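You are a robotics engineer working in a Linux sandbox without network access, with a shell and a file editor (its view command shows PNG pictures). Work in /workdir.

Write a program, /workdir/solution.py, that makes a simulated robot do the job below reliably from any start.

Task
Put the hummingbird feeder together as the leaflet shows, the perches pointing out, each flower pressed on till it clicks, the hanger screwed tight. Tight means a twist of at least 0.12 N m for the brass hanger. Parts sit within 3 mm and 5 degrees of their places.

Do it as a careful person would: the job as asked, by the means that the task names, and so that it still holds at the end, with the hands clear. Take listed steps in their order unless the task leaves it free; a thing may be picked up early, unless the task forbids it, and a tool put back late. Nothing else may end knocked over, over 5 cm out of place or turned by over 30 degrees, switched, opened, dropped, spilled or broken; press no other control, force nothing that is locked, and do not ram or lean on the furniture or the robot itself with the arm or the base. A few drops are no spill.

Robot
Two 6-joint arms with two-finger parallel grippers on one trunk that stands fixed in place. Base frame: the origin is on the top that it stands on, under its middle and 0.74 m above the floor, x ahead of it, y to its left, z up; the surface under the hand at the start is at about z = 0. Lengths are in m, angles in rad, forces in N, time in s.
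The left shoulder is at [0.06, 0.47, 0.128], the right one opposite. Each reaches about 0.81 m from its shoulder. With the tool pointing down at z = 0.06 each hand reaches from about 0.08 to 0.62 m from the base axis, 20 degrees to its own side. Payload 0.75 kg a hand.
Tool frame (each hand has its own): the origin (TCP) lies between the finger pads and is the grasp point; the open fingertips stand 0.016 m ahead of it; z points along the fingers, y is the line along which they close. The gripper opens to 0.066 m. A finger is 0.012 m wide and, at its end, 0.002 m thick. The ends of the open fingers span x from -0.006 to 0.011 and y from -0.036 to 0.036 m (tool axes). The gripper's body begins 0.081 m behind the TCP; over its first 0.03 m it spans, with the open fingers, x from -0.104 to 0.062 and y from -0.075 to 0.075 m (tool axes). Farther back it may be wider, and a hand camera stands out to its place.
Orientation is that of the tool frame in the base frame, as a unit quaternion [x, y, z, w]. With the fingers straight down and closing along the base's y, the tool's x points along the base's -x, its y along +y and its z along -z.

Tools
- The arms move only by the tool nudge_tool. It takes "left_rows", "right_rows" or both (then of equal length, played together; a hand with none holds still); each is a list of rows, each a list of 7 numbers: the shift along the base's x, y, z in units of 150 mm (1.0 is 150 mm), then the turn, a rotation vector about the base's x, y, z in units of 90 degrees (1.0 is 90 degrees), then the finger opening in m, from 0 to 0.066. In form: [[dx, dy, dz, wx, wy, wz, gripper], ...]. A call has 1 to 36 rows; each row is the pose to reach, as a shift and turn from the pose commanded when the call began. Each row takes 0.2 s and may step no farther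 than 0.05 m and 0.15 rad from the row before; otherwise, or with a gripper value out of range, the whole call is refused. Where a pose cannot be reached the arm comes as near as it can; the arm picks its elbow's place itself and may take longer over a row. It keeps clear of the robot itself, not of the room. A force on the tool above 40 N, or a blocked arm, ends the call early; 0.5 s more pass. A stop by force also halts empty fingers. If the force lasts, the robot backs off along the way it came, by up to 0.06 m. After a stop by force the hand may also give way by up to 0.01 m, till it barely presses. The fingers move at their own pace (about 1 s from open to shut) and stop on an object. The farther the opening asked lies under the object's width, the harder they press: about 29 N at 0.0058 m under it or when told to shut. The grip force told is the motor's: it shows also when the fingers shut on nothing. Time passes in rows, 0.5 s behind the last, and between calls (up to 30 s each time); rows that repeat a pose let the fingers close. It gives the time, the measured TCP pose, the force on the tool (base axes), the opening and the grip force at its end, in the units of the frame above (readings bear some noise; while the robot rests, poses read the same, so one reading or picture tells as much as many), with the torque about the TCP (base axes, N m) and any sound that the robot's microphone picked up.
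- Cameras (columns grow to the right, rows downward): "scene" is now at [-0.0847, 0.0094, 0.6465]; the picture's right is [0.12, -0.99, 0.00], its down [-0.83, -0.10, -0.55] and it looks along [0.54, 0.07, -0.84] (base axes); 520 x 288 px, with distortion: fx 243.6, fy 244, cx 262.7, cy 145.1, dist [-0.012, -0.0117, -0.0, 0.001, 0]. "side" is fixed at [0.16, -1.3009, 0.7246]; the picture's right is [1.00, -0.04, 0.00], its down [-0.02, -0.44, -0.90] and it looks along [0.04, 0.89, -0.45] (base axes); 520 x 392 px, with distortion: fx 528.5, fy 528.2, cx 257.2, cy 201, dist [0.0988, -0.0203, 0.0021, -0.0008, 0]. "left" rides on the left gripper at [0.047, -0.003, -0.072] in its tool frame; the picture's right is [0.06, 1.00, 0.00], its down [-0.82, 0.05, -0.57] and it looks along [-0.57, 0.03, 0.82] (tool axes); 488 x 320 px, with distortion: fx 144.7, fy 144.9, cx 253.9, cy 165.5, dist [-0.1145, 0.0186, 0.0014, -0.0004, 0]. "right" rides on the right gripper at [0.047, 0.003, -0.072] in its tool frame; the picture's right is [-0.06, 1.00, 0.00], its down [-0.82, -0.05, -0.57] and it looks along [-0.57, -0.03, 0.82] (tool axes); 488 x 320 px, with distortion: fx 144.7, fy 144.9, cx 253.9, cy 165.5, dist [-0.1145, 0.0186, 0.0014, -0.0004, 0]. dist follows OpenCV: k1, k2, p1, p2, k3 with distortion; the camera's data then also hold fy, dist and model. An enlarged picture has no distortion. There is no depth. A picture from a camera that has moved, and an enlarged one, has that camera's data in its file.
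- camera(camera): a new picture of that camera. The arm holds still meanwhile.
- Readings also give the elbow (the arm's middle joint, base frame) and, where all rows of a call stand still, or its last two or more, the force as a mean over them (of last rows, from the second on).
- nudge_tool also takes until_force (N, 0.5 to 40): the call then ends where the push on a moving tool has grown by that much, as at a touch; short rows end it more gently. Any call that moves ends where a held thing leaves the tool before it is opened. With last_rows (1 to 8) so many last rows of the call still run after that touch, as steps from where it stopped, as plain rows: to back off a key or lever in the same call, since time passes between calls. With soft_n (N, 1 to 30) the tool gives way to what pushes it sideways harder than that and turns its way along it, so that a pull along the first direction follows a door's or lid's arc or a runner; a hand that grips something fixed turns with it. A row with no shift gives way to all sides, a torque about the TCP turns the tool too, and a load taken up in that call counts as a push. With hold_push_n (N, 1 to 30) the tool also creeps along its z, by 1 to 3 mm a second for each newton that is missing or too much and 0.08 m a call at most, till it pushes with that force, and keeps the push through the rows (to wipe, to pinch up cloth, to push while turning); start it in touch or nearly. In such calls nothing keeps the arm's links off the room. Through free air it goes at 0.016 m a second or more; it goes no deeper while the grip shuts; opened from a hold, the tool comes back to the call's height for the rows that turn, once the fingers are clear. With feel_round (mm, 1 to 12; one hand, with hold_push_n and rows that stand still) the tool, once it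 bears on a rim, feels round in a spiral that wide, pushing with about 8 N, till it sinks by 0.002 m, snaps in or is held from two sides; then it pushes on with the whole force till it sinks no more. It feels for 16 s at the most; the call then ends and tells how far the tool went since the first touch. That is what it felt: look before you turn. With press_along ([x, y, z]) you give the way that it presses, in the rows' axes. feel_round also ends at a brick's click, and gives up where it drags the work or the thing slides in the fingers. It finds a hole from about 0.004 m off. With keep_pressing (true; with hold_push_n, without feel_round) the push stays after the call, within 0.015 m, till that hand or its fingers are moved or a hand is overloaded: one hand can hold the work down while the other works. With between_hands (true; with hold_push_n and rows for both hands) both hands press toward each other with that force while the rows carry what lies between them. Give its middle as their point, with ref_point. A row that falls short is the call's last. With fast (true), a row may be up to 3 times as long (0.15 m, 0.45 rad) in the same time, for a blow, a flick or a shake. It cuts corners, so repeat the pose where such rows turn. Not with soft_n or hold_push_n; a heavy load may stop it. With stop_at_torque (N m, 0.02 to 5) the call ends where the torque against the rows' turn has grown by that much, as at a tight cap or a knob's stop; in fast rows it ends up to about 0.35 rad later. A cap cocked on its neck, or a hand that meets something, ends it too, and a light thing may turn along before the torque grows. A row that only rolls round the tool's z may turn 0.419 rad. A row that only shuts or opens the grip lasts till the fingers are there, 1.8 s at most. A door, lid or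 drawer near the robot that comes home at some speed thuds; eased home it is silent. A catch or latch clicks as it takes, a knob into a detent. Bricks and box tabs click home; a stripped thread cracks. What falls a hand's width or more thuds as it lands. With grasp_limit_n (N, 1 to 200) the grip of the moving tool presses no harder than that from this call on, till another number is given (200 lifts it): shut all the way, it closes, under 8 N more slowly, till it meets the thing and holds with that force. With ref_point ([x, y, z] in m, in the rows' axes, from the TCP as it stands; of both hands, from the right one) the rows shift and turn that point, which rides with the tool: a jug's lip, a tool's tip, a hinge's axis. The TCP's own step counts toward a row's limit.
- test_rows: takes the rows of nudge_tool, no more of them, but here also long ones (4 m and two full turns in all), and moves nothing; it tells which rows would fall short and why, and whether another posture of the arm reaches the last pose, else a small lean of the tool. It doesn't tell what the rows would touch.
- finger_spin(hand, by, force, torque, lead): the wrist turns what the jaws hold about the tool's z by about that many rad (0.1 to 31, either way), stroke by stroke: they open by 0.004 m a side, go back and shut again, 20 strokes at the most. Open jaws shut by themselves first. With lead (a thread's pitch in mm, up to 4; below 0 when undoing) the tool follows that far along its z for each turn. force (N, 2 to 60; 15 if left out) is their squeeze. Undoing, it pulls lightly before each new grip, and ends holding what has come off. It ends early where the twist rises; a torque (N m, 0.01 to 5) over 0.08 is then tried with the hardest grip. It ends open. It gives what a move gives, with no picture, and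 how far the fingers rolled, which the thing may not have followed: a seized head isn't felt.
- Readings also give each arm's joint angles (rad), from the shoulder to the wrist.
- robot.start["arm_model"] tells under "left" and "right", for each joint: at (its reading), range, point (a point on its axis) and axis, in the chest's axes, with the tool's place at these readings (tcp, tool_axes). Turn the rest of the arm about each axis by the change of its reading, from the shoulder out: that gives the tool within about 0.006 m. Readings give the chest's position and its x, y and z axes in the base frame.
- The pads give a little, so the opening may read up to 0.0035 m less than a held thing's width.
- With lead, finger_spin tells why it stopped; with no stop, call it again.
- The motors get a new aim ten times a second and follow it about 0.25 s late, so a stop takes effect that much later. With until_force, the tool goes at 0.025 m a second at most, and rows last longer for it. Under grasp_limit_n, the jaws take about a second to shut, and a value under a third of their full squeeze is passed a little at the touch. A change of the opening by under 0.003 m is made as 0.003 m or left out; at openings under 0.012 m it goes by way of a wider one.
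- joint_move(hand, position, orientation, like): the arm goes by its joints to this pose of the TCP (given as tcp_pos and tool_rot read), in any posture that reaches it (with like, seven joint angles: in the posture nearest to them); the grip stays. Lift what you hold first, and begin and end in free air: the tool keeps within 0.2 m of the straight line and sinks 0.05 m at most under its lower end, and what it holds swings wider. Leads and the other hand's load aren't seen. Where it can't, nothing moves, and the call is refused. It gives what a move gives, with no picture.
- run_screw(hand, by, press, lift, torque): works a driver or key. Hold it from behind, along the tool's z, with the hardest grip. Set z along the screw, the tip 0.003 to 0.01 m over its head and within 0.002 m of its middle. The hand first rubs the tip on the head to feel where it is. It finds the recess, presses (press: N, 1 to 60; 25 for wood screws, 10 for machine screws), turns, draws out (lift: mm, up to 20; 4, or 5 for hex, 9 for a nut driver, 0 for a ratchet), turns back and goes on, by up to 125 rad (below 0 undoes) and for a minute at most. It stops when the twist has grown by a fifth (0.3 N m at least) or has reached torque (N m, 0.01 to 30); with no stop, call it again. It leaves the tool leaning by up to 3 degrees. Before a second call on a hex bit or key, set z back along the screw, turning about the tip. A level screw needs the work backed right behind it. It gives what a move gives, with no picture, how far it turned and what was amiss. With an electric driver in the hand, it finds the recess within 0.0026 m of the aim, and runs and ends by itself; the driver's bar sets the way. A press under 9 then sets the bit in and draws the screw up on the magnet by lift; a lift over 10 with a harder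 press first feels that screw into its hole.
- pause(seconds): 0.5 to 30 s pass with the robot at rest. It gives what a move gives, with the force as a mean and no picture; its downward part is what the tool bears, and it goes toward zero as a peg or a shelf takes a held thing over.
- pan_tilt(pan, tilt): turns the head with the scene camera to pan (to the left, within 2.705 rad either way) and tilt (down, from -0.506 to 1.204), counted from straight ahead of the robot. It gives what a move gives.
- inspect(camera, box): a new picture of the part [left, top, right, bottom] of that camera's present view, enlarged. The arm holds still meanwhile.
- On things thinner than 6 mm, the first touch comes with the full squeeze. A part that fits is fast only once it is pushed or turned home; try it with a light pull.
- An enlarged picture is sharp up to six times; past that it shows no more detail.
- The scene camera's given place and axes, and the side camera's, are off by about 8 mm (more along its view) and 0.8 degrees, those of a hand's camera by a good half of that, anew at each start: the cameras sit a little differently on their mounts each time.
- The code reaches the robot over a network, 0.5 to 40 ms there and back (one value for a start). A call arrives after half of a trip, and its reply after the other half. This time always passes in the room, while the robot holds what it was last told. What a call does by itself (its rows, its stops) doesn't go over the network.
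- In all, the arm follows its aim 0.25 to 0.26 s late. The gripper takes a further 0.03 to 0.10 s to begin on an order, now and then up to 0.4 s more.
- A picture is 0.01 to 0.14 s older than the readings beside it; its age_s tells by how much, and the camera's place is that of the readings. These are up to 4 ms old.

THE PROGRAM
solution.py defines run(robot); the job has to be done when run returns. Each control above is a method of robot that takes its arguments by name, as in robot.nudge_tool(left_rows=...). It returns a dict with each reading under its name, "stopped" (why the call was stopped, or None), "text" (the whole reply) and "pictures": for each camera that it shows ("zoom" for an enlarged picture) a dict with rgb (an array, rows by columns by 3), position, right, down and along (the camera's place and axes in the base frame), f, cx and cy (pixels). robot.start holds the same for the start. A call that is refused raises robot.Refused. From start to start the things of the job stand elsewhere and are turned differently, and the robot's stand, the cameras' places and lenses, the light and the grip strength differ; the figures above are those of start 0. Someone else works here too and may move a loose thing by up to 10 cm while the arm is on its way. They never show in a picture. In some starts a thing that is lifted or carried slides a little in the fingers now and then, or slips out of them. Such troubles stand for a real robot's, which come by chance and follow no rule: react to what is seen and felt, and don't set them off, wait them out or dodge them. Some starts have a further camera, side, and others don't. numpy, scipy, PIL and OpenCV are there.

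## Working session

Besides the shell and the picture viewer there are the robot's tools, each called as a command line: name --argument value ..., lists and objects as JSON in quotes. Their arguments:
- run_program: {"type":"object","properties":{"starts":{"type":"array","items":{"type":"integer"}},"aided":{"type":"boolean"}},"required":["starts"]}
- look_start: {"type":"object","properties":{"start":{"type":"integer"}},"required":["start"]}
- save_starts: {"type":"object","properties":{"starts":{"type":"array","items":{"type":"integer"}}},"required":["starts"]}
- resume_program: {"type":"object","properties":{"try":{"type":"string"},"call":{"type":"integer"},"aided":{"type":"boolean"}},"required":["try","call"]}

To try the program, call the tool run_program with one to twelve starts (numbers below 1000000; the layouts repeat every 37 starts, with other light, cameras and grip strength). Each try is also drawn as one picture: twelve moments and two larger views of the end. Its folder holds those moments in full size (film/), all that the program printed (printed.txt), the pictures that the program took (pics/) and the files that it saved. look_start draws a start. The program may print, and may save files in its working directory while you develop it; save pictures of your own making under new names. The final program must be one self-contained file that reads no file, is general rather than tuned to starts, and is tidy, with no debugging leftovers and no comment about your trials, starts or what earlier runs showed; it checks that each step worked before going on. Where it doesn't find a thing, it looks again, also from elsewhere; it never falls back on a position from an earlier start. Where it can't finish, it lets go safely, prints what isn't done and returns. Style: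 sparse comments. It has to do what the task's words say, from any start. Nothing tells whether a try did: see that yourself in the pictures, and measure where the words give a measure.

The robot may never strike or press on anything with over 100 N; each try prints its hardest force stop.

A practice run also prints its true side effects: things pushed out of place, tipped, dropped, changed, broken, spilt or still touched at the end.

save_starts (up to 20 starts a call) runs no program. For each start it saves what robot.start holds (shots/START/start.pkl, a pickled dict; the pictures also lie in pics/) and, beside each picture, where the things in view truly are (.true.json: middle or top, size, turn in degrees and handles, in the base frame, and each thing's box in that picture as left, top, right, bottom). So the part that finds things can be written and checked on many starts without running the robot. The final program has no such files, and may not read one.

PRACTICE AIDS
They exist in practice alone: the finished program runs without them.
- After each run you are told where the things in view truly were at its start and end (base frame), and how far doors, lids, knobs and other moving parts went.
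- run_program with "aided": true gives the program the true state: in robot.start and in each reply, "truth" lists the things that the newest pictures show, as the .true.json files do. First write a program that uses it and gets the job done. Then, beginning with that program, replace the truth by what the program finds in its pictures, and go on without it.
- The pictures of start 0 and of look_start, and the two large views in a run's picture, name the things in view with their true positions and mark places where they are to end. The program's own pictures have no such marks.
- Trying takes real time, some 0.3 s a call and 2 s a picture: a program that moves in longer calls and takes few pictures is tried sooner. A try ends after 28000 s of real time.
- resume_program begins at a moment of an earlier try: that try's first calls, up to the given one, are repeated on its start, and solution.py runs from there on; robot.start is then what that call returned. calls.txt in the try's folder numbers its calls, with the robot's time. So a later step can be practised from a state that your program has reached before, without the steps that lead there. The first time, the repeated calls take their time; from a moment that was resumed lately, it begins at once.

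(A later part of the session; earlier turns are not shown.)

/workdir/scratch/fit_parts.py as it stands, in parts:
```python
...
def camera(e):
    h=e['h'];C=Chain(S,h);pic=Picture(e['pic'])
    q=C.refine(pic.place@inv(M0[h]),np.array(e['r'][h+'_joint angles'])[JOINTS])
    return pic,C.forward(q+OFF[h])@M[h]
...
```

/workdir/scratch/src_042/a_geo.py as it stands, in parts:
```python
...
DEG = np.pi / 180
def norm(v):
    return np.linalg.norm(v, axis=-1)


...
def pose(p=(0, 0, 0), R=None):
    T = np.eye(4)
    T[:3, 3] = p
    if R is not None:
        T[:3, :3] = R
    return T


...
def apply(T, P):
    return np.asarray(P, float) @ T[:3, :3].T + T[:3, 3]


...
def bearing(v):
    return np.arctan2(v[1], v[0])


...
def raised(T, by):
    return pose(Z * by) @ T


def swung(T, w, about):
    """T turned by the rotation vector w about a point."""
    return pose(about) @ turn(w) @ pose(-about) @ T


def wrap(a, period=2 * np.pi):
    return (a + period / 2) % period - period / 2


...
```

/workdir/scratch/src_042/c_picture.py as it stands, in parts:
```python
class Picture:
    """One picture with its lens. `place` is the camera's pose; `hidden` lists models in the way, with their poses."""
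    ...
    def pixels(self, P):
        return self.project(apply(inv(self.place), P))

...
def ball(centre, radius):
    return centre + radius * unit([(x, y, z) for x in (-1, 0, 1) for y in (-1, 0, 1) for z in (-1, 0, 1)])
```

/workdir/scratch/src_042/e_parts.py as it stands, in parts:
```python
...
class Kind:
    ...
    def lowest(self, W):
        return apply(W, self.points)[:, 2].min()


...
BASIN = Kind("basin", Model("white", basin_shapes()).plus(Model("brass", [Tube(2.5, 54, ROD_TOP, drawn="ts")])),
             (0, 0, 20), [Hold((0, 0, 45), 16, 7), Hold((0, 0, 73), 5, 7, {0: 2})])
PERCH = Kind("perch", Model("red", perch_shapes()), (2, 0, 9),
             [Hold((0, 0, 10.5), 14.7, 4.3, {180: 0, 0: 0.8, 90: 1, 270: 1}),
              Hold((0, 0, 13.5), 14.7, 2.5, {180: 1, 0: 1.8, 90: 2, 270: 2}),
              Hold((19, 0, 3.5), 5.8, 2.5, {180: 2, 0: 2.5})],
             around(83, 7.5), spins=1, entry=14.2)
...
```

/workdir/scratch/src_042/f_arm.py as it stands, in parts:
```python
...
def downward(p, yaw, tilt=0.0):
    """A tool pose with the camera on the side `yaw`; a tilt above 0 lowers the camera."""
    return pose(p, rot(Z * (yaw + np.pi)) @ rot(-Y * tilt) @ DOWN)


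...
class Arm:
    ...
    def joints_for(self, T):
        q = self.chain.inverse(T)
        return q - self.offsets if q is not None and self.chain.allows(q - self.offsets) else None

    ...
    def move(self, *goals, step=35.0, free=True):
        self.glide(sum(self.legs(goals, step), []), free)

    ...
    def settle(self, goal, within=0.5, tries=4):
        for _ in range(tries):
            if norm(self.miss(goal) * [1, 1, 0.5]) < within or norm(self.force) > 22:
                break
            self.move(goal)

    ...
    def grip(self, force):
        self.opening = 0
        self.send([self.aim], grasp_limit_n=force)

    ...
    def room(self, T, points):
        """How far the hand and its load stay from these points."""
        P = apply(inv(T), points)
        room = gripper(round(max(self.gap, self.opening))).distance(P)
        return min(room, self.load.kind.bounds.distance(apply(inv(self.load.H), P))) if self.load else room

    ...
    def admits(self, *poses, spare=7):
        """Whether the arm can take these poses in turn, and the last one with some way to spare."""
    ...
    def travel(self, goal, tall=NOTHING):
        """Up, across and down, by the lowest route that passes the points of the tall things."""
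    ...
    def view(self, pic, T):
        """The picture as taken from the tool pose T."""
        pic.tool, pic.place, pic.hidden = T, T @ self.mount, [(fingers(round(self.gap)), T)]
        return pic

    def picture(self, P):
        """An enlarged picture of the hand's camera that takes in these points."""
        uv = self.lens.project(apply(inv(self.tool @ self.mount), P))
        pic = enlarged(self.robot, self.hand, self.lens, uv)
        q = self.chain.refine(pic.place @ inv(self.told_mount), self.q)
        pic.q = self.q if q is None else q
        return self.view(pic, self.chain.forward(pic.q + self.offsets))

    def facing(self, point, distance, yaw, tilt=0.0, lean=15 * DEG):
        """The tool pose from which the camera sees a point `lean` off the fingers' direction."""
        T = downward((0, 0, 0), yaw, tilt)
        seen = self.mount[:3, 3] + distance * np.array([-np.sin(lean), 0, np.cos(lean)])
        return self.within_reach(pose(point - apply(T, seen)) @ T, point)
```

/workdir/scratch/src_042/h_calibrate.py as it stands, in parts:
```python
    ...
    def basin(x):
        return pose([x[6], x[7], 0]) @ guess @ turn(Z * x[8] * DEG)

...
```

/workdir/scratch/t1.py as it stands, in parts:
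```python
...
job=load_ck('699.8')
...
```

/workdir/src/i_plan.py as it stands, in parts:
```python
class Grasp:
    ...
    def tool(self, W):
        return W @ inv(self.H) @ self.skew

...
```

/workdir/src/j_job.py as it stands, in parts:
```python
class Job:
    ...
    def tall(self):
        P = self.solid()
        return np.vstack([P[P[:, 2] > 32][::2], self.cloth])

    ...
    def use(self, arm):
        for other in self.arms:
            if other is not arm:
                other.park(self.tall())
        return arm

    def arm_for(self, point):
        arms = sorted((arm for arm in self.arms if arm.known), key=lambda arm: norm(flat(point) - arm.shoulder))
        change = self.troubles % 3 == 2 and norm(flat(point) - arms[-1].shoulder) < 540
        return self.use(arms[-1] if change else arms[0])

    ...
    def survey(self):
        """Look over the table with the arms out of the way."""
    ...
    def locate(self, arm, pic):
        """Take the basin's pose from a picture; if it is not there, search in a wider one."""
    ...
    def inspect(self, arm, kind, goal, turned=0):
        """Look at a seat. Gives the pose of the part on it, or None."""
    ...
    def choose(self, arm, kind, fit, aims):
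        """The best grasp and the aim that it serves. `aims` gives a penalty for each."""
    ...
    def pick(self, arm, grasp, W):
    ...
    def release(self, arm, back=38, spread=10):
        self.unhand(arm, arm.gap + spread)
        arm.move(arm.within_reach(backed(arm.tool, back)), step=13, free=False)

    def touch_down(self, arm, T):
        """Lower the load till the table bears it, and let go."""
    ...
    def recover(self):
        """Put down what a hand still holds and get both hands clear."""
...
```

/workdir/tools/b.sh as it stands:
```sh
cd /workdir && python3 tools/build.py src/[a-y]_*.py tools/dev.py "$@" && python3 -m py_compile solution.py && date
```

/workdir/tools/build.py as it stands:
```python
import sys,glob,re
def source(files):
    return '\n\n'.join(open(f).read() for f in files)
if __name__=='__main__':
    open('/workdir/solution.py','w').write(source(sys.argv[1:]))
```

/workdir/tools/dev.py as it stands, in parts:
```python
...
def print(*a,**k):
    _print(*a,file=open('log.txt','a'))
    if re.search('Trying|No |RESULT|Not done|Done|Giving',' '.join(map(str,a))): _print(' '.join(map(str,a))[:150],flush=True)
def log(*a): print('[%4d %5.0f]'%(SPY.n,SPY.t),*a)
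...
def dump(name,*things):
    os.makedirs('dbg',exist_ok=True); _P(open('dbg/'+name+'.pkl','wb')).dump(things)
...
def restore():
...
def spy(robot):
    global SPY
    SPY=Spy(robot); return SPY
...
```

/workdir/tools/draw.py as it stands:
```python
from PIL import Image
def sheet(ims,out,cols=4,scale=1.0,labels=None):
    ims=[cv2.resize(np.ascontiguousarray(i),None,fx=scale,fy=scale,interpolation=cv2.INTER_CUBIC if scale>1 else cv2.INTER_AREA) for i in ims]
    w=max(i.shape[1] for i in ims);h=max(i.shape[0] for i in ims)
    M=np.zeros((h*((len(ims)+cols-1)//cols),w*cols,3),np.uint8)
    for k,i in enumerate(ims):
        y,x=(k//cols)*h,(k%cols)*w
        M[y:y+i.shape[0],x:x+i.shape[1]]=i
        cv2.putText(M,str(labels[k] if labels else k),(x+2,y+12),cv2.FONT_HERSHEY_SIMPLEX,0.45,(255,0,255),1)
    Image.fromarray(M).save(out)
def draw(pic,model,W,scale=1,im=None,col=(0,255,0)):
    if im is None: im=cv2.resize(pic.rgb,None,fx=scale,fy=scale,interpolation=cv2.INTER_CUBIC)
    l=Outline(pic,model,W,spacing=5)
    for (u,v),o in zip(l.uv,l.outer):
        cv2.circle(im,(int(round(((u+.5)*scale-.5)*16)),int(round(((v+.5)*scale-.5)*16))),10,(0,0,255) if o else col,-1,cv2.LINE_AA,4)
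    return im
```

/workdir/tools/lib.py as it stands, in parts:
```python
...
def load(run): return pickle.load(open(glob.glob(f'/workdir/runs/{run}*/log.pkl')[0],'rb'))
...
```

```bash
cd /workdir && for d in runs/03[89]_* runs/04[12]_*; do echo -n "$(basename $d): "; grep "TRUTH feeder perch" $d/log.txt | sed -E 's/.*perch r ([0-9.]+) at ([-0-9.]+) z ([0-9]+) \[([-0-9.]+), ([0-9.]+)\] yaw ([-0-9.]+) tilt ([0-9]+)/[r\1 y\6 t\7]/' | tr '\n' ' '; echo; done; ls runs/042_start26; python3 - <<'E'
import json,glob
f=sorted(glob.glob('/workdir/shots/1/pics/*.true.json'))[0]
d=json.load(open(f))
print(str(d)[:1500])
E
```

```text
038_start5: [r96.3 y0.0 t5] [r96.3 y-1.0 t5] [r96.3 y0.0 t5] [r97.0 y0.0 t5] 
038_start6: [r96.2 y0.0 t5] [r97.6 y0.0 t5] [r96.2 y0.0 t5] [r96.2 y0.0 t5] 
038_start7: [r96.8 y0.0 t5] [r96.0 y-1.0 t5] [r96.0 y0.0 t5] [r96.0 y0.0 t5] 
038_start8: [r96.4 y0.0 t5] [r95.8 y0.0 t5] [r96.5 y0.0 t5] [r96.3 y0.0 t5] 
039_start10: 
039_start11: [r96.6 y0.0 t5] [r96.0 y0.0 t5] [r96.0 y0.0 t5] [r96.6 y0.0 t5] 
039_start12: 
039_start13: [r97.3 y-1.0 t2] [r96.3 y-1.0 t4] [r95.4 y-3.0 t3] [r96.3 y0.0 t0] 
039_start14: [r96.9 y0.0 t5] [r96.2 y0.0 t5] [r96.2 y0.0 t5] [r96.2 y0.0 t4] 
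039_start15: [r96.3 y0.0 t5] [r96.3 y0.0 t5] [r96.7 y0.0 t3] [r96.3 y0.0 t4] 
039_start16: [r96.3 y0.0 t5] [r95.7 y0.0 t5] [r96.4 y0.0 t5] [r96.4 y0.0 t5] 
039_start9: 
041_start17: 
041_start18: [r96.3 y0.0 t5] [r96.3 y0.0 t5] [r97.1 y0.0 t5] [r96.3 y0.0 t5] 
041_start20: 
041_start21: [r96.4 y-1.0 t5] [r96.4 y0.0 t5] [r95.7 y0.0 t5] [r96.3 y0.0 t5] 
041_start22: [r96.6 y0.0 t5] [r95.7 y0.0 t5] [r96.6 y0.0 t5] [r96.6 y0.0 t5] 
041_start23: 
041_start37: [r96.9 y0.0 t5] [r96.2 y0.0 t5] [r96.2 y0.0 t5] [r96.9 y0.0 t5] 
041_start47: [r96.8 y0.0 t5] [r96.0 y0.0 t5] [r96.8 y0.0 t5] [r96.8 y0.0 t5] 
042_start17: [r96.4 y0.0 t5] [r97.1 y0.0 t5] [r95.7 y0.0 t5] [r96.4 y0.0 t5] 
042_start20: [r96.4 y0.0 t5] [r96.6 y0.0 t5] [r95.8 y0.0 t5] [r97.2 y0.0 t5] 
042_start23: [r95.9 y0.0 t5] [r96.7 y0.0 t5] [r96.7 y0.0 t5] [r96.7 y0.0 t5] 
042_start24: [r96.6 y0.0 t5] [r96.6 y0.0 t5] [r95.7 y0.0 t5] [r96.3 y0.0 t5] 
042_start25: [r97.0 y0.0 t5] [r96.3 y0.0 t5] [r96.3 y0.0 t5] [r96.3 y0.0 t5] 
042_start26: [r97.3 y0.0 t5] [r96.5 y0.0 t5] [r95.9 y0.0 t2] [r96.7 y0.0 t5] 
042_start27: [r96.4 y0.0 t5] [r97.0 y0.0 t5] [r97.0 y0.0 t5] [r96.2 y0.0 t5] 
042_start28: [r96.3 y0.0 t5] [r96.3 y0.0 t5] [r97.0 y0.0 t5] [r96.3 y0.0 t5] 
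042_start29: [r96.3 y0.0 t5] [r96.3 y0.0 t5] [r97.0 y0.0 t5] [r96.3 y0.0 t5] 
042_start30: [r96.5 y0.0 t5] [r96.3 y0.0 t5] [r96.0 y0.0 t5] [r95.7 y0.0 t5] 
calls.txt
dbg
film
film.png
log.txt
pics
printed.txt
roll.txt
solution.py
{'time_s': 0.0, 'things': [{'name': 'nectar basin', 'centre': [0.256, 0.094, 0.047], 'size': [0.143, 0.143, 0.094], 'yaw': 124.0, 'tilt': 0, 'foot_top_z': [0.0, 0.094], 'box': [188, -25, 302, 96]}, {'name': 'feeder perch', 'centre': [0.16, 0.312, 0.017], 'size': [0.042, 0.048, 0.016], 'yaw': -167.0, 'tilt': 25, 'foot_top_z': [-0.001, 0.035], 'box': [387, -30, 415, -2]}, {'name': 'feeder perch', 'centre': [0.193, 0.383, 0.018], 'size': [0.042, 0.048, 0.016], 'yaw': 90.0, 'tilt': 0, 'foot_top_z': [0.01, 0.026], 'box': [403, -21, 459, 36]}, {'name': 'feeder perch', 'centre': [0.268, 0.293, 0.018], 'size': [0.042, 0.048, 0.016], 'yaw': 90.0, 'tilt': 0, 'foot_top_z': [0.01, 0.026], 'box': [340, 45, 371, 77]}, {'name': 'feeder perch', 'centre': [0.273, 0.449, 0.018], 'size': [0.042, 0.048, 0.016], 'yaw': 161.0, 'tilt': 0, 'foot_top_z': [0.01, 0.026], 'box': [403, 57, 434, 88]}, {'name': 'basin gasket', 'centre': [0.391, 0.314, 0.015], 'size': [0.14, 0.14, 0.01], 'yaw': -90.0, 'tilt': 0, 'foot_top_z': [0.01, 0.021], 'box': [312, 88, 374, 151]}, {'name': 'feeder cover', 'centre': [0.386, -0.254, 0.027], 'size': [0.149, 0.149, 0.034], 'yaw': 172.0, 'tilt': 0, 'foot_top_z': [0.01, 0.044], 'box': [46, 74, 131, 148]}, {'name': 'bee guard', 'centre': [0.463, -0.132, 0.023], 'size': [0.015, 0.015, 0.025], 'yaw': 164.0, 'tilt': 0, 'foot_top_z': [0.01, 0.035], 'box': [145, 144, 155, 153]}, {'name': 'bee guard', 'centre': [0.236, -0.107, 0.023], 'size': [0.015, 0.015, 0.025], 'yaw': 102.0, 't
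```

```bash
cd /workdir && ls runs/042_start26/pics | tail -8; ls runs/042_start26/pics | wc -l; ls runs/042_start26/film; cat src/c_picture.py; cat tools/lib.py; grep -n "CHECKPOINT" runs/042_start2[345]/log.txt | head -12
```

```text
992_zoom.json
992_zoom.png
995_zoom.json
995_zoom.png
997_zoom.json
997_zoom.png
999_zoom.json
999_zoom.png
436
00_0s.png
01_31s.png
02_85s.png
03_127s.png
04_207s.png
05_287s.png
06_452s.png
07_626s.png
08_779s.png
09_918s.png
10_1132s.png
11_1205s.png
class Picture:
    """One picture with its lens. `place` is the camera's pose; `hidden` lists models in the way, with their poses."""

    def __init__(self, data):
        self.rgb = np.asarray(data["rgb"])
        self.height, self.width = self.rgb.shape[:2]
        self.f = float(data["f"])
        self.K = np.array([[self.f, 0, data["cx"]], [0, data.get("fy", self.f), data["cy"]], [0, 0, 1]], float)
        self.dist = np.array(data.get("dist", np.zeros(5)), float)
        self.place = pose(np.array(data["position"]) * 1000, frame(data["along"], data["right"]))
        self.smooth = cv2.GaussianBlur(self.rgb.astype(np.float32), (0, 0), 0.7)
        self.tints, self.hidden = {}, []

    def project(self, P):
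        P = np.atleast_2d(P)
        z = np.maximum(P[:, 2], 0.35 * np.hypot(P[:, 0], P[:, 1]) + 1e-6)
        x, y = P[:, 0] / z, P[:, 1] / z
        if self.dist.any():
            k1, k2, p1, p2, k3 = self.dist
            r = x * x + y * y
            x, y = x * k + 2 * p1 * x * y + p2 * (r + 2 * x * x), y * k + 2 * p2 * x * y + p1 * (r + 2 * y * y)
        return np.column_stack([x * self.K[0, 0] + self.K[0, 2], y * self.K[1, 1] + self.K[1, 2]])

    def rays(self, uv):
        uv = np.asarray(uv, float).reshape(-1, 1, 2)
        xy = cv2.undistortPointsIter(uv, self.K, self.dist, None, None, (cv2.TERM_CRITERIA_COUNT, 30, 0))[:, 0]
        return unit(np.column_stack([xy, np.ones(len(xy))]))

    def pixels(self, P):
        return self.project(apply(inv(self.place), P))

    def ground(self, uv, z):
        dirs = self.rays(uv) @ self.place[:3, :3].T
        return self.place[:3, 3] + dirs * ((z - self.place[2, 3]) / np.minimum(dirs[:, 2], -0.05))[:, None]

    def depth(self, P, things, grow):
        """How far the lines of sight to these points run before they meet one of the things."""
        far = np.full(len(P), np.inf)
        for model, T in things:
            eye, Q = apply(inv(T), self.place[:3, 3]), apply(inv(T), P)
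            far = np.minimum(far, first_hit(model.shapes, eye, unit(Q - eye), grow))
        return far

    def clear(self, P):
        """Which of these points nothing hides."""
        return self.depth(P, self.hidden, 0.6) > norm(P - self.place[:3, 3])

    def scale(self, point):
        """Pixels to the millimetre."""
        return self.f / norm(point - self.place[:3, 3])

    def behind(self, *things):
        """The same picture with more things in the way."""
        pic = copy.copy(self)
        pic.hidden = self.hidden + list(things)
        return pic

    def shows(self, uv, border=0):
        return ((uv >= border) & (uv <= np.array([self.width, self.height]) - 1 - border)).all(1)


def sample(image, uv):
    uv = np.asarray(uv, np.float32)
    return cv2.remap(image, uv[..., 0], uv[..., 1], cv2.INTER_LINEAR, borderMode=cv2.BORDER_REPLICATE)


def enlarged(robot, camera, lens, uv):
    size = np.array([lens.width, lens.height])
    low, high = np.clip(uv.min(0), 0, size), np.clip(uv.max(0), 0, size)
    half = size / 2 * np.clip(((high - low) / size).max(), 1 / 6, 1)
    middle = np.clip((low + high) / 2, half, size - half)
    reply = robot.inspect(camera=camera, box=[int(round(v)) for v in (*(middle - half), *(middle + half))])
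    return Picture(reply["pictures"]["zoom"])


def ball(centre, radius):
    return centre + radius * unit([(x, y, z) for x in (-1, 0, 1) for y in (-1, 0, 1) for z in (-1, 0, 1)])
import glob,pickle,sys
for _f in sorted(glob.glob('/workdir/src/[a-y]_*.py')):
    exec(compile(open(_f).read(),_f,'exec'))
np.set_printoptions(precision=2,suppress=True,linewidth=200)
exec(open('/workdir/tools/draw.py').read())
def load(run): return pickle.load(open(glob.glob(f'/workdir/runs/{run}*/log.pkl')[0],'rb'))
def load_ck(pattern):
    class U(pickle.Unpickler):
        def persistent_load(s,k): return None if k in('robot','Refused') else globals()[k]
    return U(open(glob.glob('/workdir/scratch/ck/'+pattern+'*')[0],'rb')).load()[0]
class _U(pickle.Unpickler):
    def persistent_load(s,k): return None if k in('robot','Refused') else globals()[k]
def ld(run,n):
    things=_U(open(glob.glob(f'/workdir/runs/{run}*/dbg/{n:03d}_*.pkl')[0],'rb')).load()
    for p in things:
        if isinstance(p,Picture): p.smooth=cv2.GaussianBlur(p.rgb.astype(np.float32),(0,0),0.7)
    return things
runs/042_start23/log.txt:20:[  96   123] CHECKPOINT prepared call 96 t 123.2
runs/042_start23/log.txt:71:[ 238   290] CHECKPOINT perch call 238 t 289.7
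runs/042_start23/log.txt:86:[ 281   336] CHECKPOINT gasket call 281 t 335.5
runs/042_start23/log.txt:102:[ 325   387] CHECKPOINT cover call 325 t 386.8
runs/042_start23/log.txt:153:[ 464   536] CHECKPOINT bee guard call 464 t 535.8
runs/042_start23/log.txt:210:[ 622   717] CHECKPOINT flower call 622 t 717.0
runs/042_start23/log.txt:225:[ 661   761] CHECKPOINT ant moat call 661 t 760.6
runs/042_start23/log.txt:265:[ 897  1055] CHECKPOINT hanger call 897 t 1055.1
runs/042_start24/log.txt:20:[  93   117] CHECKPOINT prepared call 93 t 116.8
runs/042_start24/log.txt:79:[ 251   322] CHECKPOINT perch call 251 t 321.8
runs/042_start24/log.txt:94:[ 292   364] CHECKPOINT gasket call 292 t 363.6
runs/042_start24/log.txt:132:[ 401   495] CHECKPOINT cover call 401 t 494.9
```

```bash
cd /workdir && cat src/d_fit.py | sed -n 1,170p
```

```text
def ramp(v, lo, hi):
    return np.clip((v - lo) / (hi - lo), 0, 1)


def tint(pic, name):
    """How well each pixel suits a part's colour, from 0 to 1."""
    if name not in pic.tints:
        h, s, v = np.moveaxis(cv2.cvtColor(pic.smooth / 255, cv2.COLOR_RGB2HSV), 2, 0)

        def hue(mid, full, none):
            return ramp(np.abs(wrap(h - mid, 360)), none, full)

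        if name == "red":
            out = hue(-8, 15, 23) * ramp(s, 0.15, 0.35) * ramp(v, 0.05, 0.12)
        elif name == "yellow":
            out = hue(52, 12, 20) * ramp(s, 0.42, 0.62) * ramp(v, 0.1, 0.25)
        elif name == "brass":
            out = hue(45, 14, 24) * ramp(s, 0.48, 0.68) * ramp(v, 0.08, 0.2)
        elif name == "gilt":
            out = hue(45, 16, 30) * (ramp(s, 0.35, 0.7) / 2 + ramp(pic.smooth[..., 1] - pic.smooth[..., 2], 20, 130) * 1.3)
        elif name == "green":
            out = hue(112, 30, 45) * ramp(s, 0.25, 0.42)
        elif name == "teal":
            out = hue(174, 14, 26) * ramp(s, 0.25, 0.45) * ramp(v, 0.1, 0.25)
        elif name == "blue":
            out = hue(212, 14, 22) * ramp(s, 0.28, 0.42)
        elif name == "brown":
            out = hue(19, 5, 9) * ramp(s, 0.3, 0.42)
        elif name == "wood":
            out = hue(38, 16, 26) * ramp(s, 0.14, 0.22)
        elif name == "dark":
            out = ramp(v, 0.5, 0.2) * ramp(s * v, 0.16, 0.08)
        elif name == "dim":
            r, g, b = np.moveaxis(pic.smooth + 25, 2, 0)
            out = 1.2 * (1 - v) + 5 * np.minimum((np.minimum(r, b) * 3 + np.maximum(r, b)) / (4 * g), 1.05)
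        elif name == "slate":
            r, g, b = np.moveaxis(pic.smooth + 25, 2, 0)
            out = ramp((r + b) / (2 * g), 0.96, 0.99) * ramp(np.abs(r - b) / g, 0.26, 0.14) * ramp(g, 200, 160)
        else:
            out = ramp(pic.smooth.min(2) / 255, 0.3, 1.0) * 2.5
        pic.tints[name] = out.astype(np.float32)
    return pic.tints[name]


class Outline:
    """The edges that a picture should show of a model at the pose W."""

    def __init__(self, pic, model, W, spacing=4.0):
        self.pic, T = pic, inv(pic.place) @ W
        eye = inv(T)[:3, 3]
        pixel = norm(eye) / pic.f
        P, D, side, owner = model.edges(eye, spacing * pixel, 1.5 * pixel)
        Q, D = apply(T, P), D @ T[:3, :3].T
        uv = pic.project(Q)
        keep = pic.shows(uv, 3) & (Q[:, 2] > 15) & pic.clear(apply(W, P))
        self.share = (keep & (side != 0)).sum() / max(1, (side != 0).sum())
        P, Q, D, uv, side = P[keep], Q[keep], D[keep], uv[keep], side[keep]
        self.P, self.uv, self.outer, self.colours = P, uv, side != 0, np.array(model.colours)[owner[keep]]
        self.tangent = unit(pic.project(Q + 0.05 * D) - uv)
        away = pic.project(Q + 0.05 * unit(np.cross(D, Q)) * np.where(side < 0, -1, 1)[:, None]) - uv
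        self.normal = self.tangent[:, ::-1] * [1, -1]
        self.normal *= np.sign((self.normal * away).sum(1))[:, None]

    def search(self, reach):
        """Find the places and strengths of the best steps in the picture across each edge point."""
        s = np.arange(-reach - 3, reach + 4)
        grid = self.uv[:, None] + s[None, :, None] * self.normal[:, None]
        line = sum(sample(self.pic.smooth, grid + k * self.tangent[:, None]) for k in (-1.3, 0, 1.3)) / 3
        step = norm(line[:, 2:] - line[:, :-2])
        a, b, c = step[:, 1:-3], step[:, 2:-2], step[:, 3:-1]
        strength = np.where((b >= a) & (b > c), b * b / (b * b + 14.0 ** 2), 0)
        place = s[3:-3] + 0.5 * (a - c) / np.minimum(a - 2 * b + c, -1e-6) * (strength > 0)
        own = np.zeros(grid.shape[:2])
        for colour in set(self.colours):
            own[self.colours == colour] = sample(tint(self.pic, colour), grid[self.colours == colour])
        drop = ramp(own[:, 1:-5] - own[:, 5:-1], -0.02, 0.2)
        strength = strength * np.where(self.outer[:, None], 0.08 + drop, 0.6)
        best = np.argsort(-strength, 1)[:, :6]
        self.steps, self.strength = np.take_along_axis(place, best, 1), np.take_along_axis(strength, best, 1)

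    def pull(self, W, blur, swell):
        """Normal equations for a shift and turn of the model in its own axes. The outline may be `swell` pixels too wide."""
        T = inv(self.pic.place) @ W
        Q = apply(T, self.P)
        uv = self.pic.project(Q)
        G = np.column_stack([((self.pic.project(Q + 0.01 * a) - uv) * self.normal).sum(1) for a in T[:3, :3].T]) * 100
        spread = uv - uv.mean(0)
        J = np.column_stack([G, np.cross(self.P, G), (spread * self.normal).sum(1) / norm(spread).mean()])
        off = self.steps - ((uv - self.uv) * self.normal).sum(1)[:, None]
        self.met = np.minimum(1, (self.strength * np.exp(-0.5 * (off / 1.2) ** 2)).max(1) / 0.5)
        share = self.strength * np.exp(-0.5 * (off / blur) ** 2)
        total = share.sum(1) + 1e-9
        weight = total / (total + 0.15) * np.minimum(1, total + 0.3) * min(1, 80 / len(total)) / (0.5 * blur) ** 2
        H, g = J.T @ (J * weight[:, None]), J.T @ (weight * (share * off).sum(1) / total)
        tie = H[:6, 6] / (H[6, 6] + swell ** -2)
        return H[:6, :6] - np.outer(tie, H[6, :6]), g[:6] - tie * g[6]


def nudged(T, d):
    """T shifted and turned by d, in its own axes."""
    return T @ pose(d[:3], rot(d[3:]))


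def difference(A, B):
    """The nudge from A to B."""
    off = inv(A) @ B
    return np.r_[off[:3, 3], rotvec(off)]


def trust(shift, degrees, R=np.eye(3), at=(0, 0, 0)):
    """Weights for a prior with these spreads of the point `at`, along and about the axes R."""
    lever = np.eye(6)
    lever[:3, 3:] = np.cross(np.eye(3), at).T
    root = np.kron(np.eye(2), R.T) @ lever / np.r_[np.broadcast_to(shift, 3), np.broadcast_to(degrees, 3) * DEG][:, None]
    return root.T @ root


class Fit:
    """A model's edges pulled onto those of some pictures. `score` is the share of its outline that was met.

    The prior holds the weights of six deviations from `expected`, the first guess if there is none.
    The cameras of all pictures but the first may be a little off their places."""

    def __init__(self, pics, model, W, reach, prior, expected=None, swell=0.01):
        expected = W if expected is None else expected
        self.pics, self.model = pics, model
        self.W, self.score, self.inner, self.share = W, 0.0, 0.0, 0.0
        drift = np.zeros(3 + 3 * len(pics))
        moves = np.tile(np.eye(6, len(drift)), (len(pics), 1, 1))
        for k in range(1, len(pics)):
            moves[k, :3, 3 + 3 * k:6 + 3 * k] = np.eye(3)
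        damping = np.diag(np.r_[[0.02] * 3, [30] * 3, np.full(len(drift) - 6, 1.5)])
        for span, blurs in ((reach, np.geomspace(reach / 2, 2, 6)), (5, (2, 1.5, 1.2, 1, 1)), (3, (1, 0.8, 0.8))):
            lines = [(Outline(pic, model, nudged(W, S @ drift)), S) for pic, S in zip(pics, moves)]
            lines = [(line, S) for line, S in lines if line.outer.sum() >= 8]
            if not lines:
                return
            for line, _ in lines:
                line.search(int(span))
            for blur in blurs:
                A = damping + moves[0].T @ prior @ moves[0]
                b = moves[0].T @ prior @ difference(W, expected) - damping @ drift
                for line, S in lines:
                    H, g = line.pull(nudged(W, S @ drift), blur, swell)
                    A, b = A + S.T @ H @ S, b + S.T @ g
                step = np.linalg.solve(A, b)
                W, drift[6:] = nudged(W, step[:6]), drift[6:] + step[6:]
        lines = [line for line, _ in lines]
        self.W, self.weights, self.share = W, H, max(line.share for line in lines)
        self.score = np.mean([line.met[line.outer].mean() for line in lines])
        self.inner = np.mean([line.met[~line.outer].sum() / max(8, (~line.outer).sum()) for line in lines])


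def slide(pic, model, W, reach):
    """Swing the model across the picture to where its outline suits its colour best."""
    line = Outline(pic, model, W, spacing=6.0)
    if line.outer.sum() < 8:
        return W, 0.0
    stride = max(1.5, reach / 14)
    s = np.arange(-14, 15) * stride
    shifts, score = np.stack(np.meshgrid(s, s), -1).reshape(-1, 1, 2), 0
    for colour in set(line.colours[line.outer]):
        own = cv2.GaussianBlur(tint(pic, colour), (0, 0), stride * 0.7)
        mine = line.outer & (line.colours == colour)
        uv, out = line.uv[mine] + shifts, 1.5 * stride * line.normal[mine]
        score += np.clip(sample(own, uv - out) - sample(own, uv + out), -0.2, 0.6).sum(1) / 0.6 / line.outer.sum()
    best = np.argmax(score * (1 - 0.1 * (norm(shifts[:, 0]) / reach) ** 2))
    a, b = pic.rays(line.uv.mean(0) + [(0, 0), shifts[best, 0]]) @ pic.place[:3, :3].T
    eye, middle = pic.place[:3, 3], apply(W, line.P.mean(0))
    return pose((align(a, b) - np.eye(3)) @ (middle - eye)) @ W, score[best]
```

```bash
cd /workdir && cat > scratch/droop.py <<'E'
DATA=[]
def shot(cam,lens,P,r,tag):
    uv=lens.pixels(ball(P,r)); size=np.array([lens.width,lens.height])
    low,high=np.clip(uv.min(0),0,size),np.clip(uv.max(0),0,size)
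    half=size/2*np.clip(((high-low)/size).max(),1/40,1); mid=np.clip((low+high)/2,half,size-half)
    rep=SPY.inspect(camera=cam,box=[int(round(v)) for v in (*(mid-half),*(mid+half))])
    T=rep.get('truth'); T=T['things'] if isinstance(T,dict) else T
    z=rep['pictures']['zoom']
    DATA.append((tag,cam,SPY.t,{k:v for k,v in z.items()},rep.get('truth')))
    log(tag,cam,[(t['centre'],t['tilt'],t['yaw'],t.get('box')) for t in T if 'perch' in t['name'] and norm(np.array(t['centre'])*1000-P)<30])
    pickle.dump(DATA,open('data.pkl','wb'))
def run(robot):
    robot=spy(robot); job,name=restore()
    side=Picture(SPY.start['pictures']['side']) if 'side' in SPY.start.get('pictures',{}) else None
    try: side=Picture(robot.camera(camera='side')['pictures']['side'])
    except Exception as e: print('no side',e)
    job.survey()
    mids=[apply(job.basin@g,[13.5,0,8]) for k,g in job.placed]
    for P in mids:
        shot('scene',job.eye,P,34,'rest')
        if side: shot('side',side,P,36,'rest')
    shot('scene',job.eye,apply(job.basin,[0,0,47]),125,'basin')
    if side: shot('side',side,apply(job.basin,[0,0,47]),125,'basin')
    arm=job.use(job.arms[0])
    for (k,g),P in zip(job.placed,mids):
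        W=job.basin@g
        for a in (90,-90):
            T=arm.facing(P,150,bearing(W[:,0])+a*DEG,30*DEG)
            if arm.joints_for(T) is None or arm.lowest(T)<40 or arm.room(T,job.tall())<12 or not arm.admits(T): continue
            try: arm.travel(T,job.tall())
            except Trouble as e: print(e); continue
            lens=arm.view(copy.copy(arm.lens),arm.tool)
            shot(arm.hand,lens,P,34,'hand'); shot(arm.hand,lens,apply(job.basin,[0,0,30]),130,'handall')
    for n,out in ((0,0),(1,1.5)):
        k,g=job.placed[n]; P=mids[n]
        found=job.inspect(arm,k,g)
        W=job.basin@g
        G=W@downward((0,0,10.5),np.pi)@pose(-PERCH.holds[0].pads)
        arm.opening=26
        try:
            arm.travel(raised(G,40),job.tall()); arm.settle(raised(G,14),0.6); arm.move(G,step=4,free=False); arm.grip(200)
            arm.move(raised(G,3),step=2,free=False)
            arm.move(pose(W[:3,0]*out)@raised(G,-2),step=2,free=False)
            job.release(arm); job.use(None)
        except Trouble as e: print(e); job.recover(); continue
        for dt in (0.5,10,30,30,30,30,30,30):
            robot.pause(seconds=dt); shot('scene',job.eye,P,34,'creep%d'%n)
    print('RESULT done')
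E
sh tools/b.sh scratch/droop.py
```

```text
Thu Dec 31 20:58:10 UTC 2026
```

resume_program --try "042_start23" --call 238 --aided true

```text
start 23: the program ran to its end; ended at 764 s after 98 calls; force stops 0; side effects: none; picture: runs/043_start23/film.png
truly, at the start (base frame, m): nectar basin middle [0.237, 0.012, 0.047], turned -10.0 degrees; feeder perch middle [0.157, 0.197, 0.015], turned -137.0 degrees; feeder perch middle [0.211, 0.354, 0.018], turned 107.0 degrees; feeder perch middle [0.268, 0.193, 0.018], turned 90.0 degrees; feeder perch middle [0.265, 0.285, 0.018], turned -77.0 degrees; basin gasket middle [0.391, 0.214, 0.015], turned -90.0 degrees; feeder cover middle [0.399, -0.351, 0.026], turned 108.0 degrees; bee guard middle [0.269, -0.156, 0.023], turned 128.0 degrees; bee guard middle [0.341, -0.13, 0.013], turned -128.0 degrees; bee guard middle [0.265, -0.275, 0.024], turned -90.0 degrees; bee guard middle [0.265, -0.325, 0.024], turned -90.0 degrees; ant moat middle [0.355, 0.332, 0.023], turned -90.0 degrees; feeder flower middle [0.206, -0.211, 0.021], turned -126.0 degrees; feeder flower middle [0.142, -0.181, 0.011], turned 103.0 degrees; feeder flower middle [0.234, -0.377, 0.011], turned 165.0 degrees; feeder flower middle [0.103, -0.299, 0.011], turned -46.0 degrees
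truly, at the end (base frame, m): nectar basin middle [0.175, 0.012, 0.047], turned 6.0 degrees; feeder perch middle [0.115, -0.063, 0.016], turned -129.0 degrees; feeder perch middle [0.235, 0.087, 0.016], turned 51.0 degrees; feeder perch middle [0.25, -0.049, 0.016], turned -38.0 degrees; feeder perch middle [0.099, 0.072, 0.016], turned 141.0 degrees; basin gasket middle [0.391, 0.214, 0.015], turned -90.0 degrees; feeder cover middle [0.399, -0.351, 0.026], turned 108.0 degrees; bee guard middle [0.269, -0.156, 0.023], turned 128.0 degrees; bee guard middle [0.341, -0.13, 0.013], turned -128.0 degrees; bee guard middle [0.265, -0.275, 0.024], turned -90.0 degrees; bee guard middle [0.265, -0.325, 0.024], turned -90.0 degrees; ant moat middle [0.355, 0.332, 0.023], turned -90.0 degrees; feeder flower middle [0.206, -0.211, 0.021], turned -126.0 degrees; feeder flower middle [0.142, -0.181, 0.011], turned 103.0 degrees; feeder flower middle [0.234, -0.377, 0.011], turned 165.0 degrees; feeder flower middle [0.103, -0.299, 0.011], turned -46.0 degrees
RESULT done
```

```bash
cd /workdir && ls runs | tail -3 && cut -c1-200 runs/043_start23/log.txt | head -70
```

```text
042_start29
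042_start30
043_start23
restore /workdir/scratch/ck/289.7_0.2624_0.5656_0.1994.pkl 0.0005099019513592495
[ 246   291]   feeder #1 score 0.97/0.76 share 1.00 [174.7  18.2  -0.8] tilt 0@-49 yaw -39
[ 246   291] survey #2
[ 247   291] rest scene [([0.235, 0.088, 0.016], 4, 51.0, None)]
[ 248   291] rest side [([0.235, 0.088, 0.016], 4, 51.0, None)]
[ 249   291] rest scene [([0.25, -0.048, 0.016], 5, -39.0, None)]
[ 250   291] rest side [([0.25, -0.048, 0.016], 5, -39.0, None)]
[ 251   291] rest scene [([0.099, 0.073, 0.016], 1, 141.0, None)]
[ 252   291] rest side [([0.099, 0.073, 0.016], 1, 141.0, None)]
[ 253   291] rest scene [([0.114, -0.062, 0.016], 2, -129.0, None)]
[ 254   291] rest side [([0.114, -0.062, 0.016], 2, -129.0, None)]
[ 255   291] basin scene []
[ 256   291] basin side []
[ 258   296] hand left [([0.235, 0.088, 0.016], 4, 51.0, None)]
[ 259   296] handall left []
[ 262   304] hand left [([0.235, 0.088, 0.016], 4, 51.0, None)]
[ 263   304] handall left []
[ 265   308] hand left [([0.25, -0.048, 0.016], 5, -39.0, None)]
[ 266   308] handall left []
[ 269   315] hand left [([0.25, -0.048, 0.016], 5, -39.0, None)]
[ 270   315] handall left []
[ 273   324] hand left [([0.099, 0.073, 0.016], 1, 141.0, None)]
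[ 274   324] handall left []
[ 276   328] hand left [([0.114, -0.062, 0.016], 2, -129.0, None)]
[ 277   328] handall left []
[ 279   331]   feeder #3 score 0.97/0.73 share 0.33 [-1.1 -1.3  0.3 -0.2 -0.3  0.2]
[ 279   331]   follow perch #4 score 0.00/0.00 share 0.00 [0. 0. 0. 0. 0. 0.]
[ 293   354] creep0 scene [([0.234, 0.088, 0.016], 3, 51.0, None)]
[ 295   365] creep0 scene [([0.234, 0.088, 0.016], 3, 51.0, None)]
[ 297   395] creep0 scene [([0.234, 0.088, 0.016], 3, 51.0, None)]
[ 299   426] creep0 scene [([0.234, 0.088, 0.016], 3, 51.0, None)]
[ 301   456] creep0 scene [([0.234, 0.088, 0.016], 3, 51.0, None)]
[ 303   487] creep0 scene [([0.234, 0.088, 0.016], 3, 51.0, None)]
[ 305   518] creep0 scene [([0.234, 0.088, 0.016], 3, 51.0, None)]
[ 307   548] creep0 scene [([0.234, 0.088, 0.016], 3, 51.0, None)]
[ 309   553]   feeder #5 score 0.95/0.80 share 0.37 [0.9 1.5 0.1 0.1 0.6 0.3]
[ 309   553]   follow perch #6 score 0.00/0.00 share 0.00 [0. 0. 0. 0. 0. 0.]
[ 322   571] creep1 scene [([0.25, -0.049, 0.016], 2, -38.0, None)]
[ 324   581] creep1 scene [([0.25, -0.049, 0.016], 2, -38.0, None)]
[ 326   612] creep1 scene [([0.25, -0.049, 0.016], 2, -38.0, None)]
[ 328   642] creep1 scene [([0.25, -0.049, 0.016], 2, -38.0, None)]
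[ 330   673] creep1 scene [([0.25, -0.049, 0.016], 2, -38.0, None)]
[ 332   703] creep1 scene [([0.25, -0.049, 0.016], 2, -38.0, None)]
[ 334   734] creep1 scene [([0.25, -0.049, 0.016], 2, -38.0, None)]
[ 336   764] creep1 scene [([0.25, -0.049, 0.016], 2, -38.0, None)]
RESULT done
```

```bash
cd /workdir && cat > scratch/t15.py <<'E'
exec(open('/workdir/tools/lib.py').read())
D=pickle.load(open('/workdir/runs/043_start23/data.pkl','rb'))
print(D[0][4] if not isinstance(D[0][4],dict) else D[0][4].keys())
ims=[np.asarray(d[3]['rgb']) for d in D if d[0]=='hand']
from PIL import Image
M=Image.new('RGB',(976*2,640*3))
for k,i in enumerate(ims): M.paste(Image.fromarray(i).resize((976,640),Image.LANCZOS),((k%2)*976,(k//2)*640))
M.resize((1464,1440)).save('/workdir/scratch/a.png')
print([ (d[3]['f'],d[3]['rgb'].shape) for d in D[:14]])
E
python3 scratch/t15.py
```

```text
[{'name': 'nectar basin', 'centre': [0.175, 0.013, 0.047], 'size': [0.143, 0.143, 0.094], 'yaw': 6.0, 'tilt': 0, 'foot_top_z': [0.0, 0.094]}, {'name': 'feeder perch', 'centre': [0.114, -0.062, 0.016], 'size': [0.042, 0.048, 0.016], 'yaw': -129.0, 'tilt': 2, 'foot_top_z': [0.007, 0.025]}, {'name': 'feeder perch', 'centre': [0.235, 0.088, 0.016], 'size': [0.042, 0.048, 0.016], 'yaw': 51.0, 'tilt': 4, 'foot_top_z': [0.006, 0.025]}, {'name': 'feeder perch', 'centre': [0.25, -0.048, 0.016], 'size': [0.042, 0.048, 0.016], 'yaw': -39.0, 'tilt': 5, 'foot_top_z': [0.006, 0.025]}, {'name': 'feeder perch', 'centre': [0.099, 0.073, 0.016], 'size': [0.042, 0.048, 0.016], 'yaw': 141.0, 'tilt': 1, 'foot_top_z': [0.008, 0.024]}, {'name': 'basin gasket', 'centre': [0.391, 0.214, 0.015], 'size': [0.14, 0.14, 0.01], 'yaw': -90.0, 'tilt': 0, 'foot_top_z': [0.01, 0.021]}, {'name': 'feeder cover', 'centre': [0.399, -0.351, 0.026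], 'size': [0.149, 0.149, 0.034], 'yaw': 108.0, 'tilt': 7, 'foot_top_z': [0.0, 0.052]}, {'name': 'bee guard', 'centre': [0.269, -0.156, 0.023], 'size': [0.015, 0.015, 0.025], 'yaw': 128.0, 'tilt': 0, 'foot_top_z': [0.01, 0.035]}, {'name': 'bee guard', 'centre': [0.341, -0.13, 0.013], 'size': [0.015, 0.015, 0.025], 'yaw': -128.0, 'tilt': 0, 'foot_top_z': [0.0, 0.025]}, {'name': 'bee guard', 'centre': [0.265, -0.275, 0.024], 'size': [0.015, 0.015, 0.025], 'yaw': -90.0, 'tilt': 0, 'foot_top_z': [0.011, 0.036]}, {'name': 'bee guard', 'centre': [0.265, -0.325, 0.024], 'size': [0.015, 0.015, 0.025], 'yaw': -90.0, 'tilt': 0, 'foot_top_z': [0.011, 0.036]}, {'name': 'ant moat', 'centre': [0.355, 0.332, 0.023], 'size': [0.05, 0.05, 0.025], 'yaw': -90.0, 'tilt': 0, 'foot_top_z': [0.01, 0.035]}, {'name': 'feeder flower', 'centre': [0.206, -0.211, 0.021], 'size': [0.034, 0.032, 0.022], 'yaw': -126.0, 'tilt': 0, 'foot_top_z': [0.01, 0.032]}, {'name': 'feeder flower', 'centre': [0.142, -0.181, 0.011], 'size': [0.034, 0.032, 0.022], 'yaw': 103.0, 'tilt': 0, 'foot_top_z': [0.0, 0.022]}, {'name': 'feeder flower', 'centre': [0.234, -0.377, 0.011], 'size': [0.034, 0.032, 0.022], 'yaw': 165.0, 'tilt': 0, 'foot_top_z': [0.0, 0.022]}, {'name': 'feeder flower', 'centre': [0.103, -0.299, 0.011], 'size': [0.034, 0.032, 0.022], 'yaw': -46.0, 'tilt': 0, 'foot_top_z': [0.0, 0.022]}]
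[(3071.5, (289, 520, 3)), (7276.2, (392, 520, 3)), (3071.5, (289, 520, 3)), (6724.5, (392, 520, 3)), (2710.1, (289, 520, 3)), (7703.2, (392, 520, 3)), (2814.3, (289, 520, 3)), (6908.5, (392, 520, 3)), (743.6, (289, 520, 3)), (2025.7, (392, 520, 3)), (620.4, (321, 488, 3)), (137.1, (321, 488, 3)), (624.3, (321, 488, 3)), (130.7, (321, 488, 3))]
```

View /workdir/scratch/a.png

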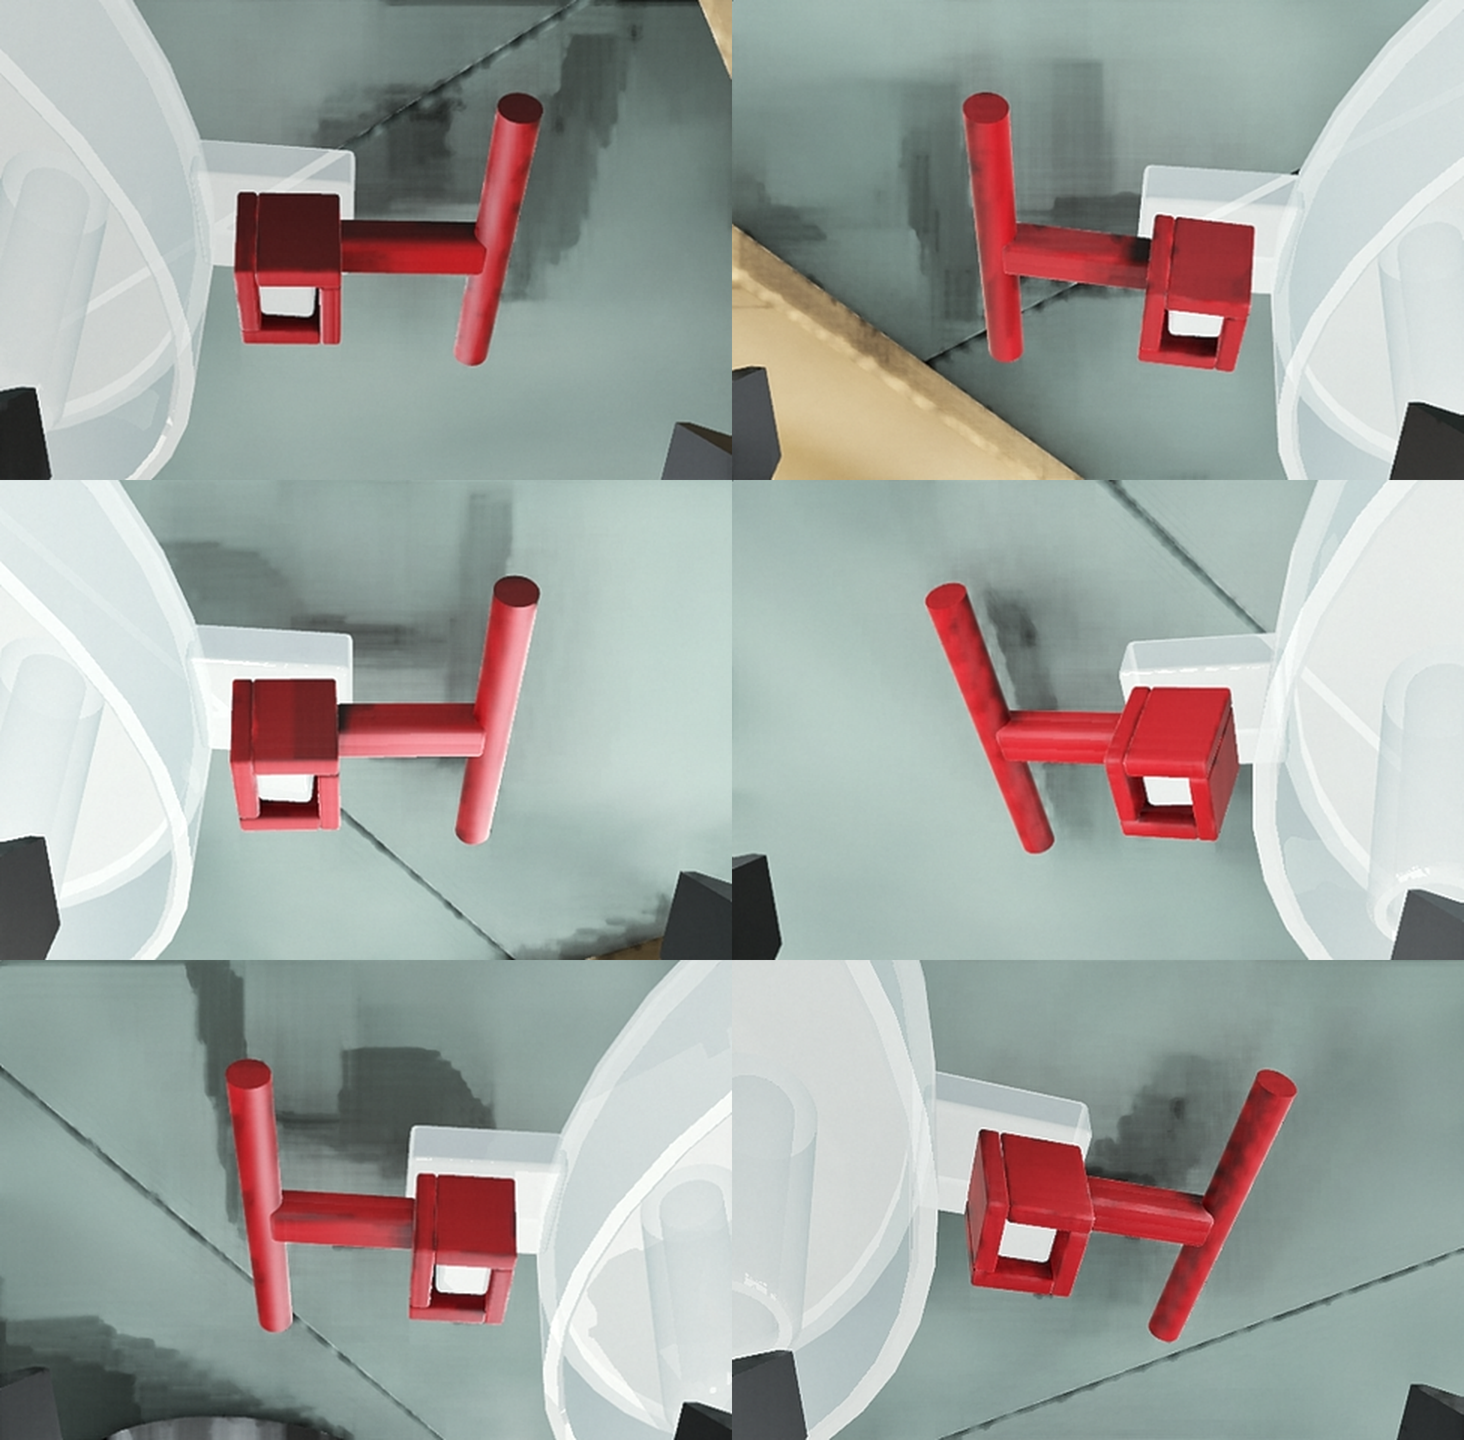

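```bash
cd /workdir && cat > scratch/droop2.py <<'E'
def run(robot):
    robot=spy(robot); job,name=restore()
    job.survey()
    arm, middle = job.arm_for(job.basin[:3, 3]), apply(job.basin, BASIN.mark)
    arm.travel(arm.facing(middle, 260, bearing(arm.shoulder - middle)), job.tall())
    fit = job.locate(arm, arm.picture(ball(middle, 120)))
    grasp, _ = job.choose(arm, BASIN, fit, {lambda arm, grasp: 1: 0})
    job.pick(arm, grasp, fit.W)
    def look(tag):
        T=robot.camera(camera='side').get('truth')
        B=arm.tool@arm.load.H
        ps=sorted((round(wrap(t['yaw']-bearing(B[:,0])/DEG+45,360)//90),t['tilt']) for t in T if 'perch' in t['name'])
        print(tag,'%.2f %.2f'%tuple(B[2,:2]/DEG),[t['tilt'] for t in T if 'nectar' in t['name']],ps)
    look('lifted')
    T0=arm.tool
    for k in range(3):
        arm.move(raised(T0,-27),free=False,step=15); arm.move(T0,free=False,step=15); look('tap')
    B=T0@arm.load.H
    for a in np.r_[np.arange(0,-3,-0.5),np.arange(-3,3.01,0.15)]:
        arm.move(swung(T0,B[:3,1]*a*DEG,T0[:3,3])); look('a %.2f'%a)
    job.touch_down(arm,raised(T0,-26))
    print('RESULT done')
E
sh tools/b.sh scratch/droop2.py
```

```text
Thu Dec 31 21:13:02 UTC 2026
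```

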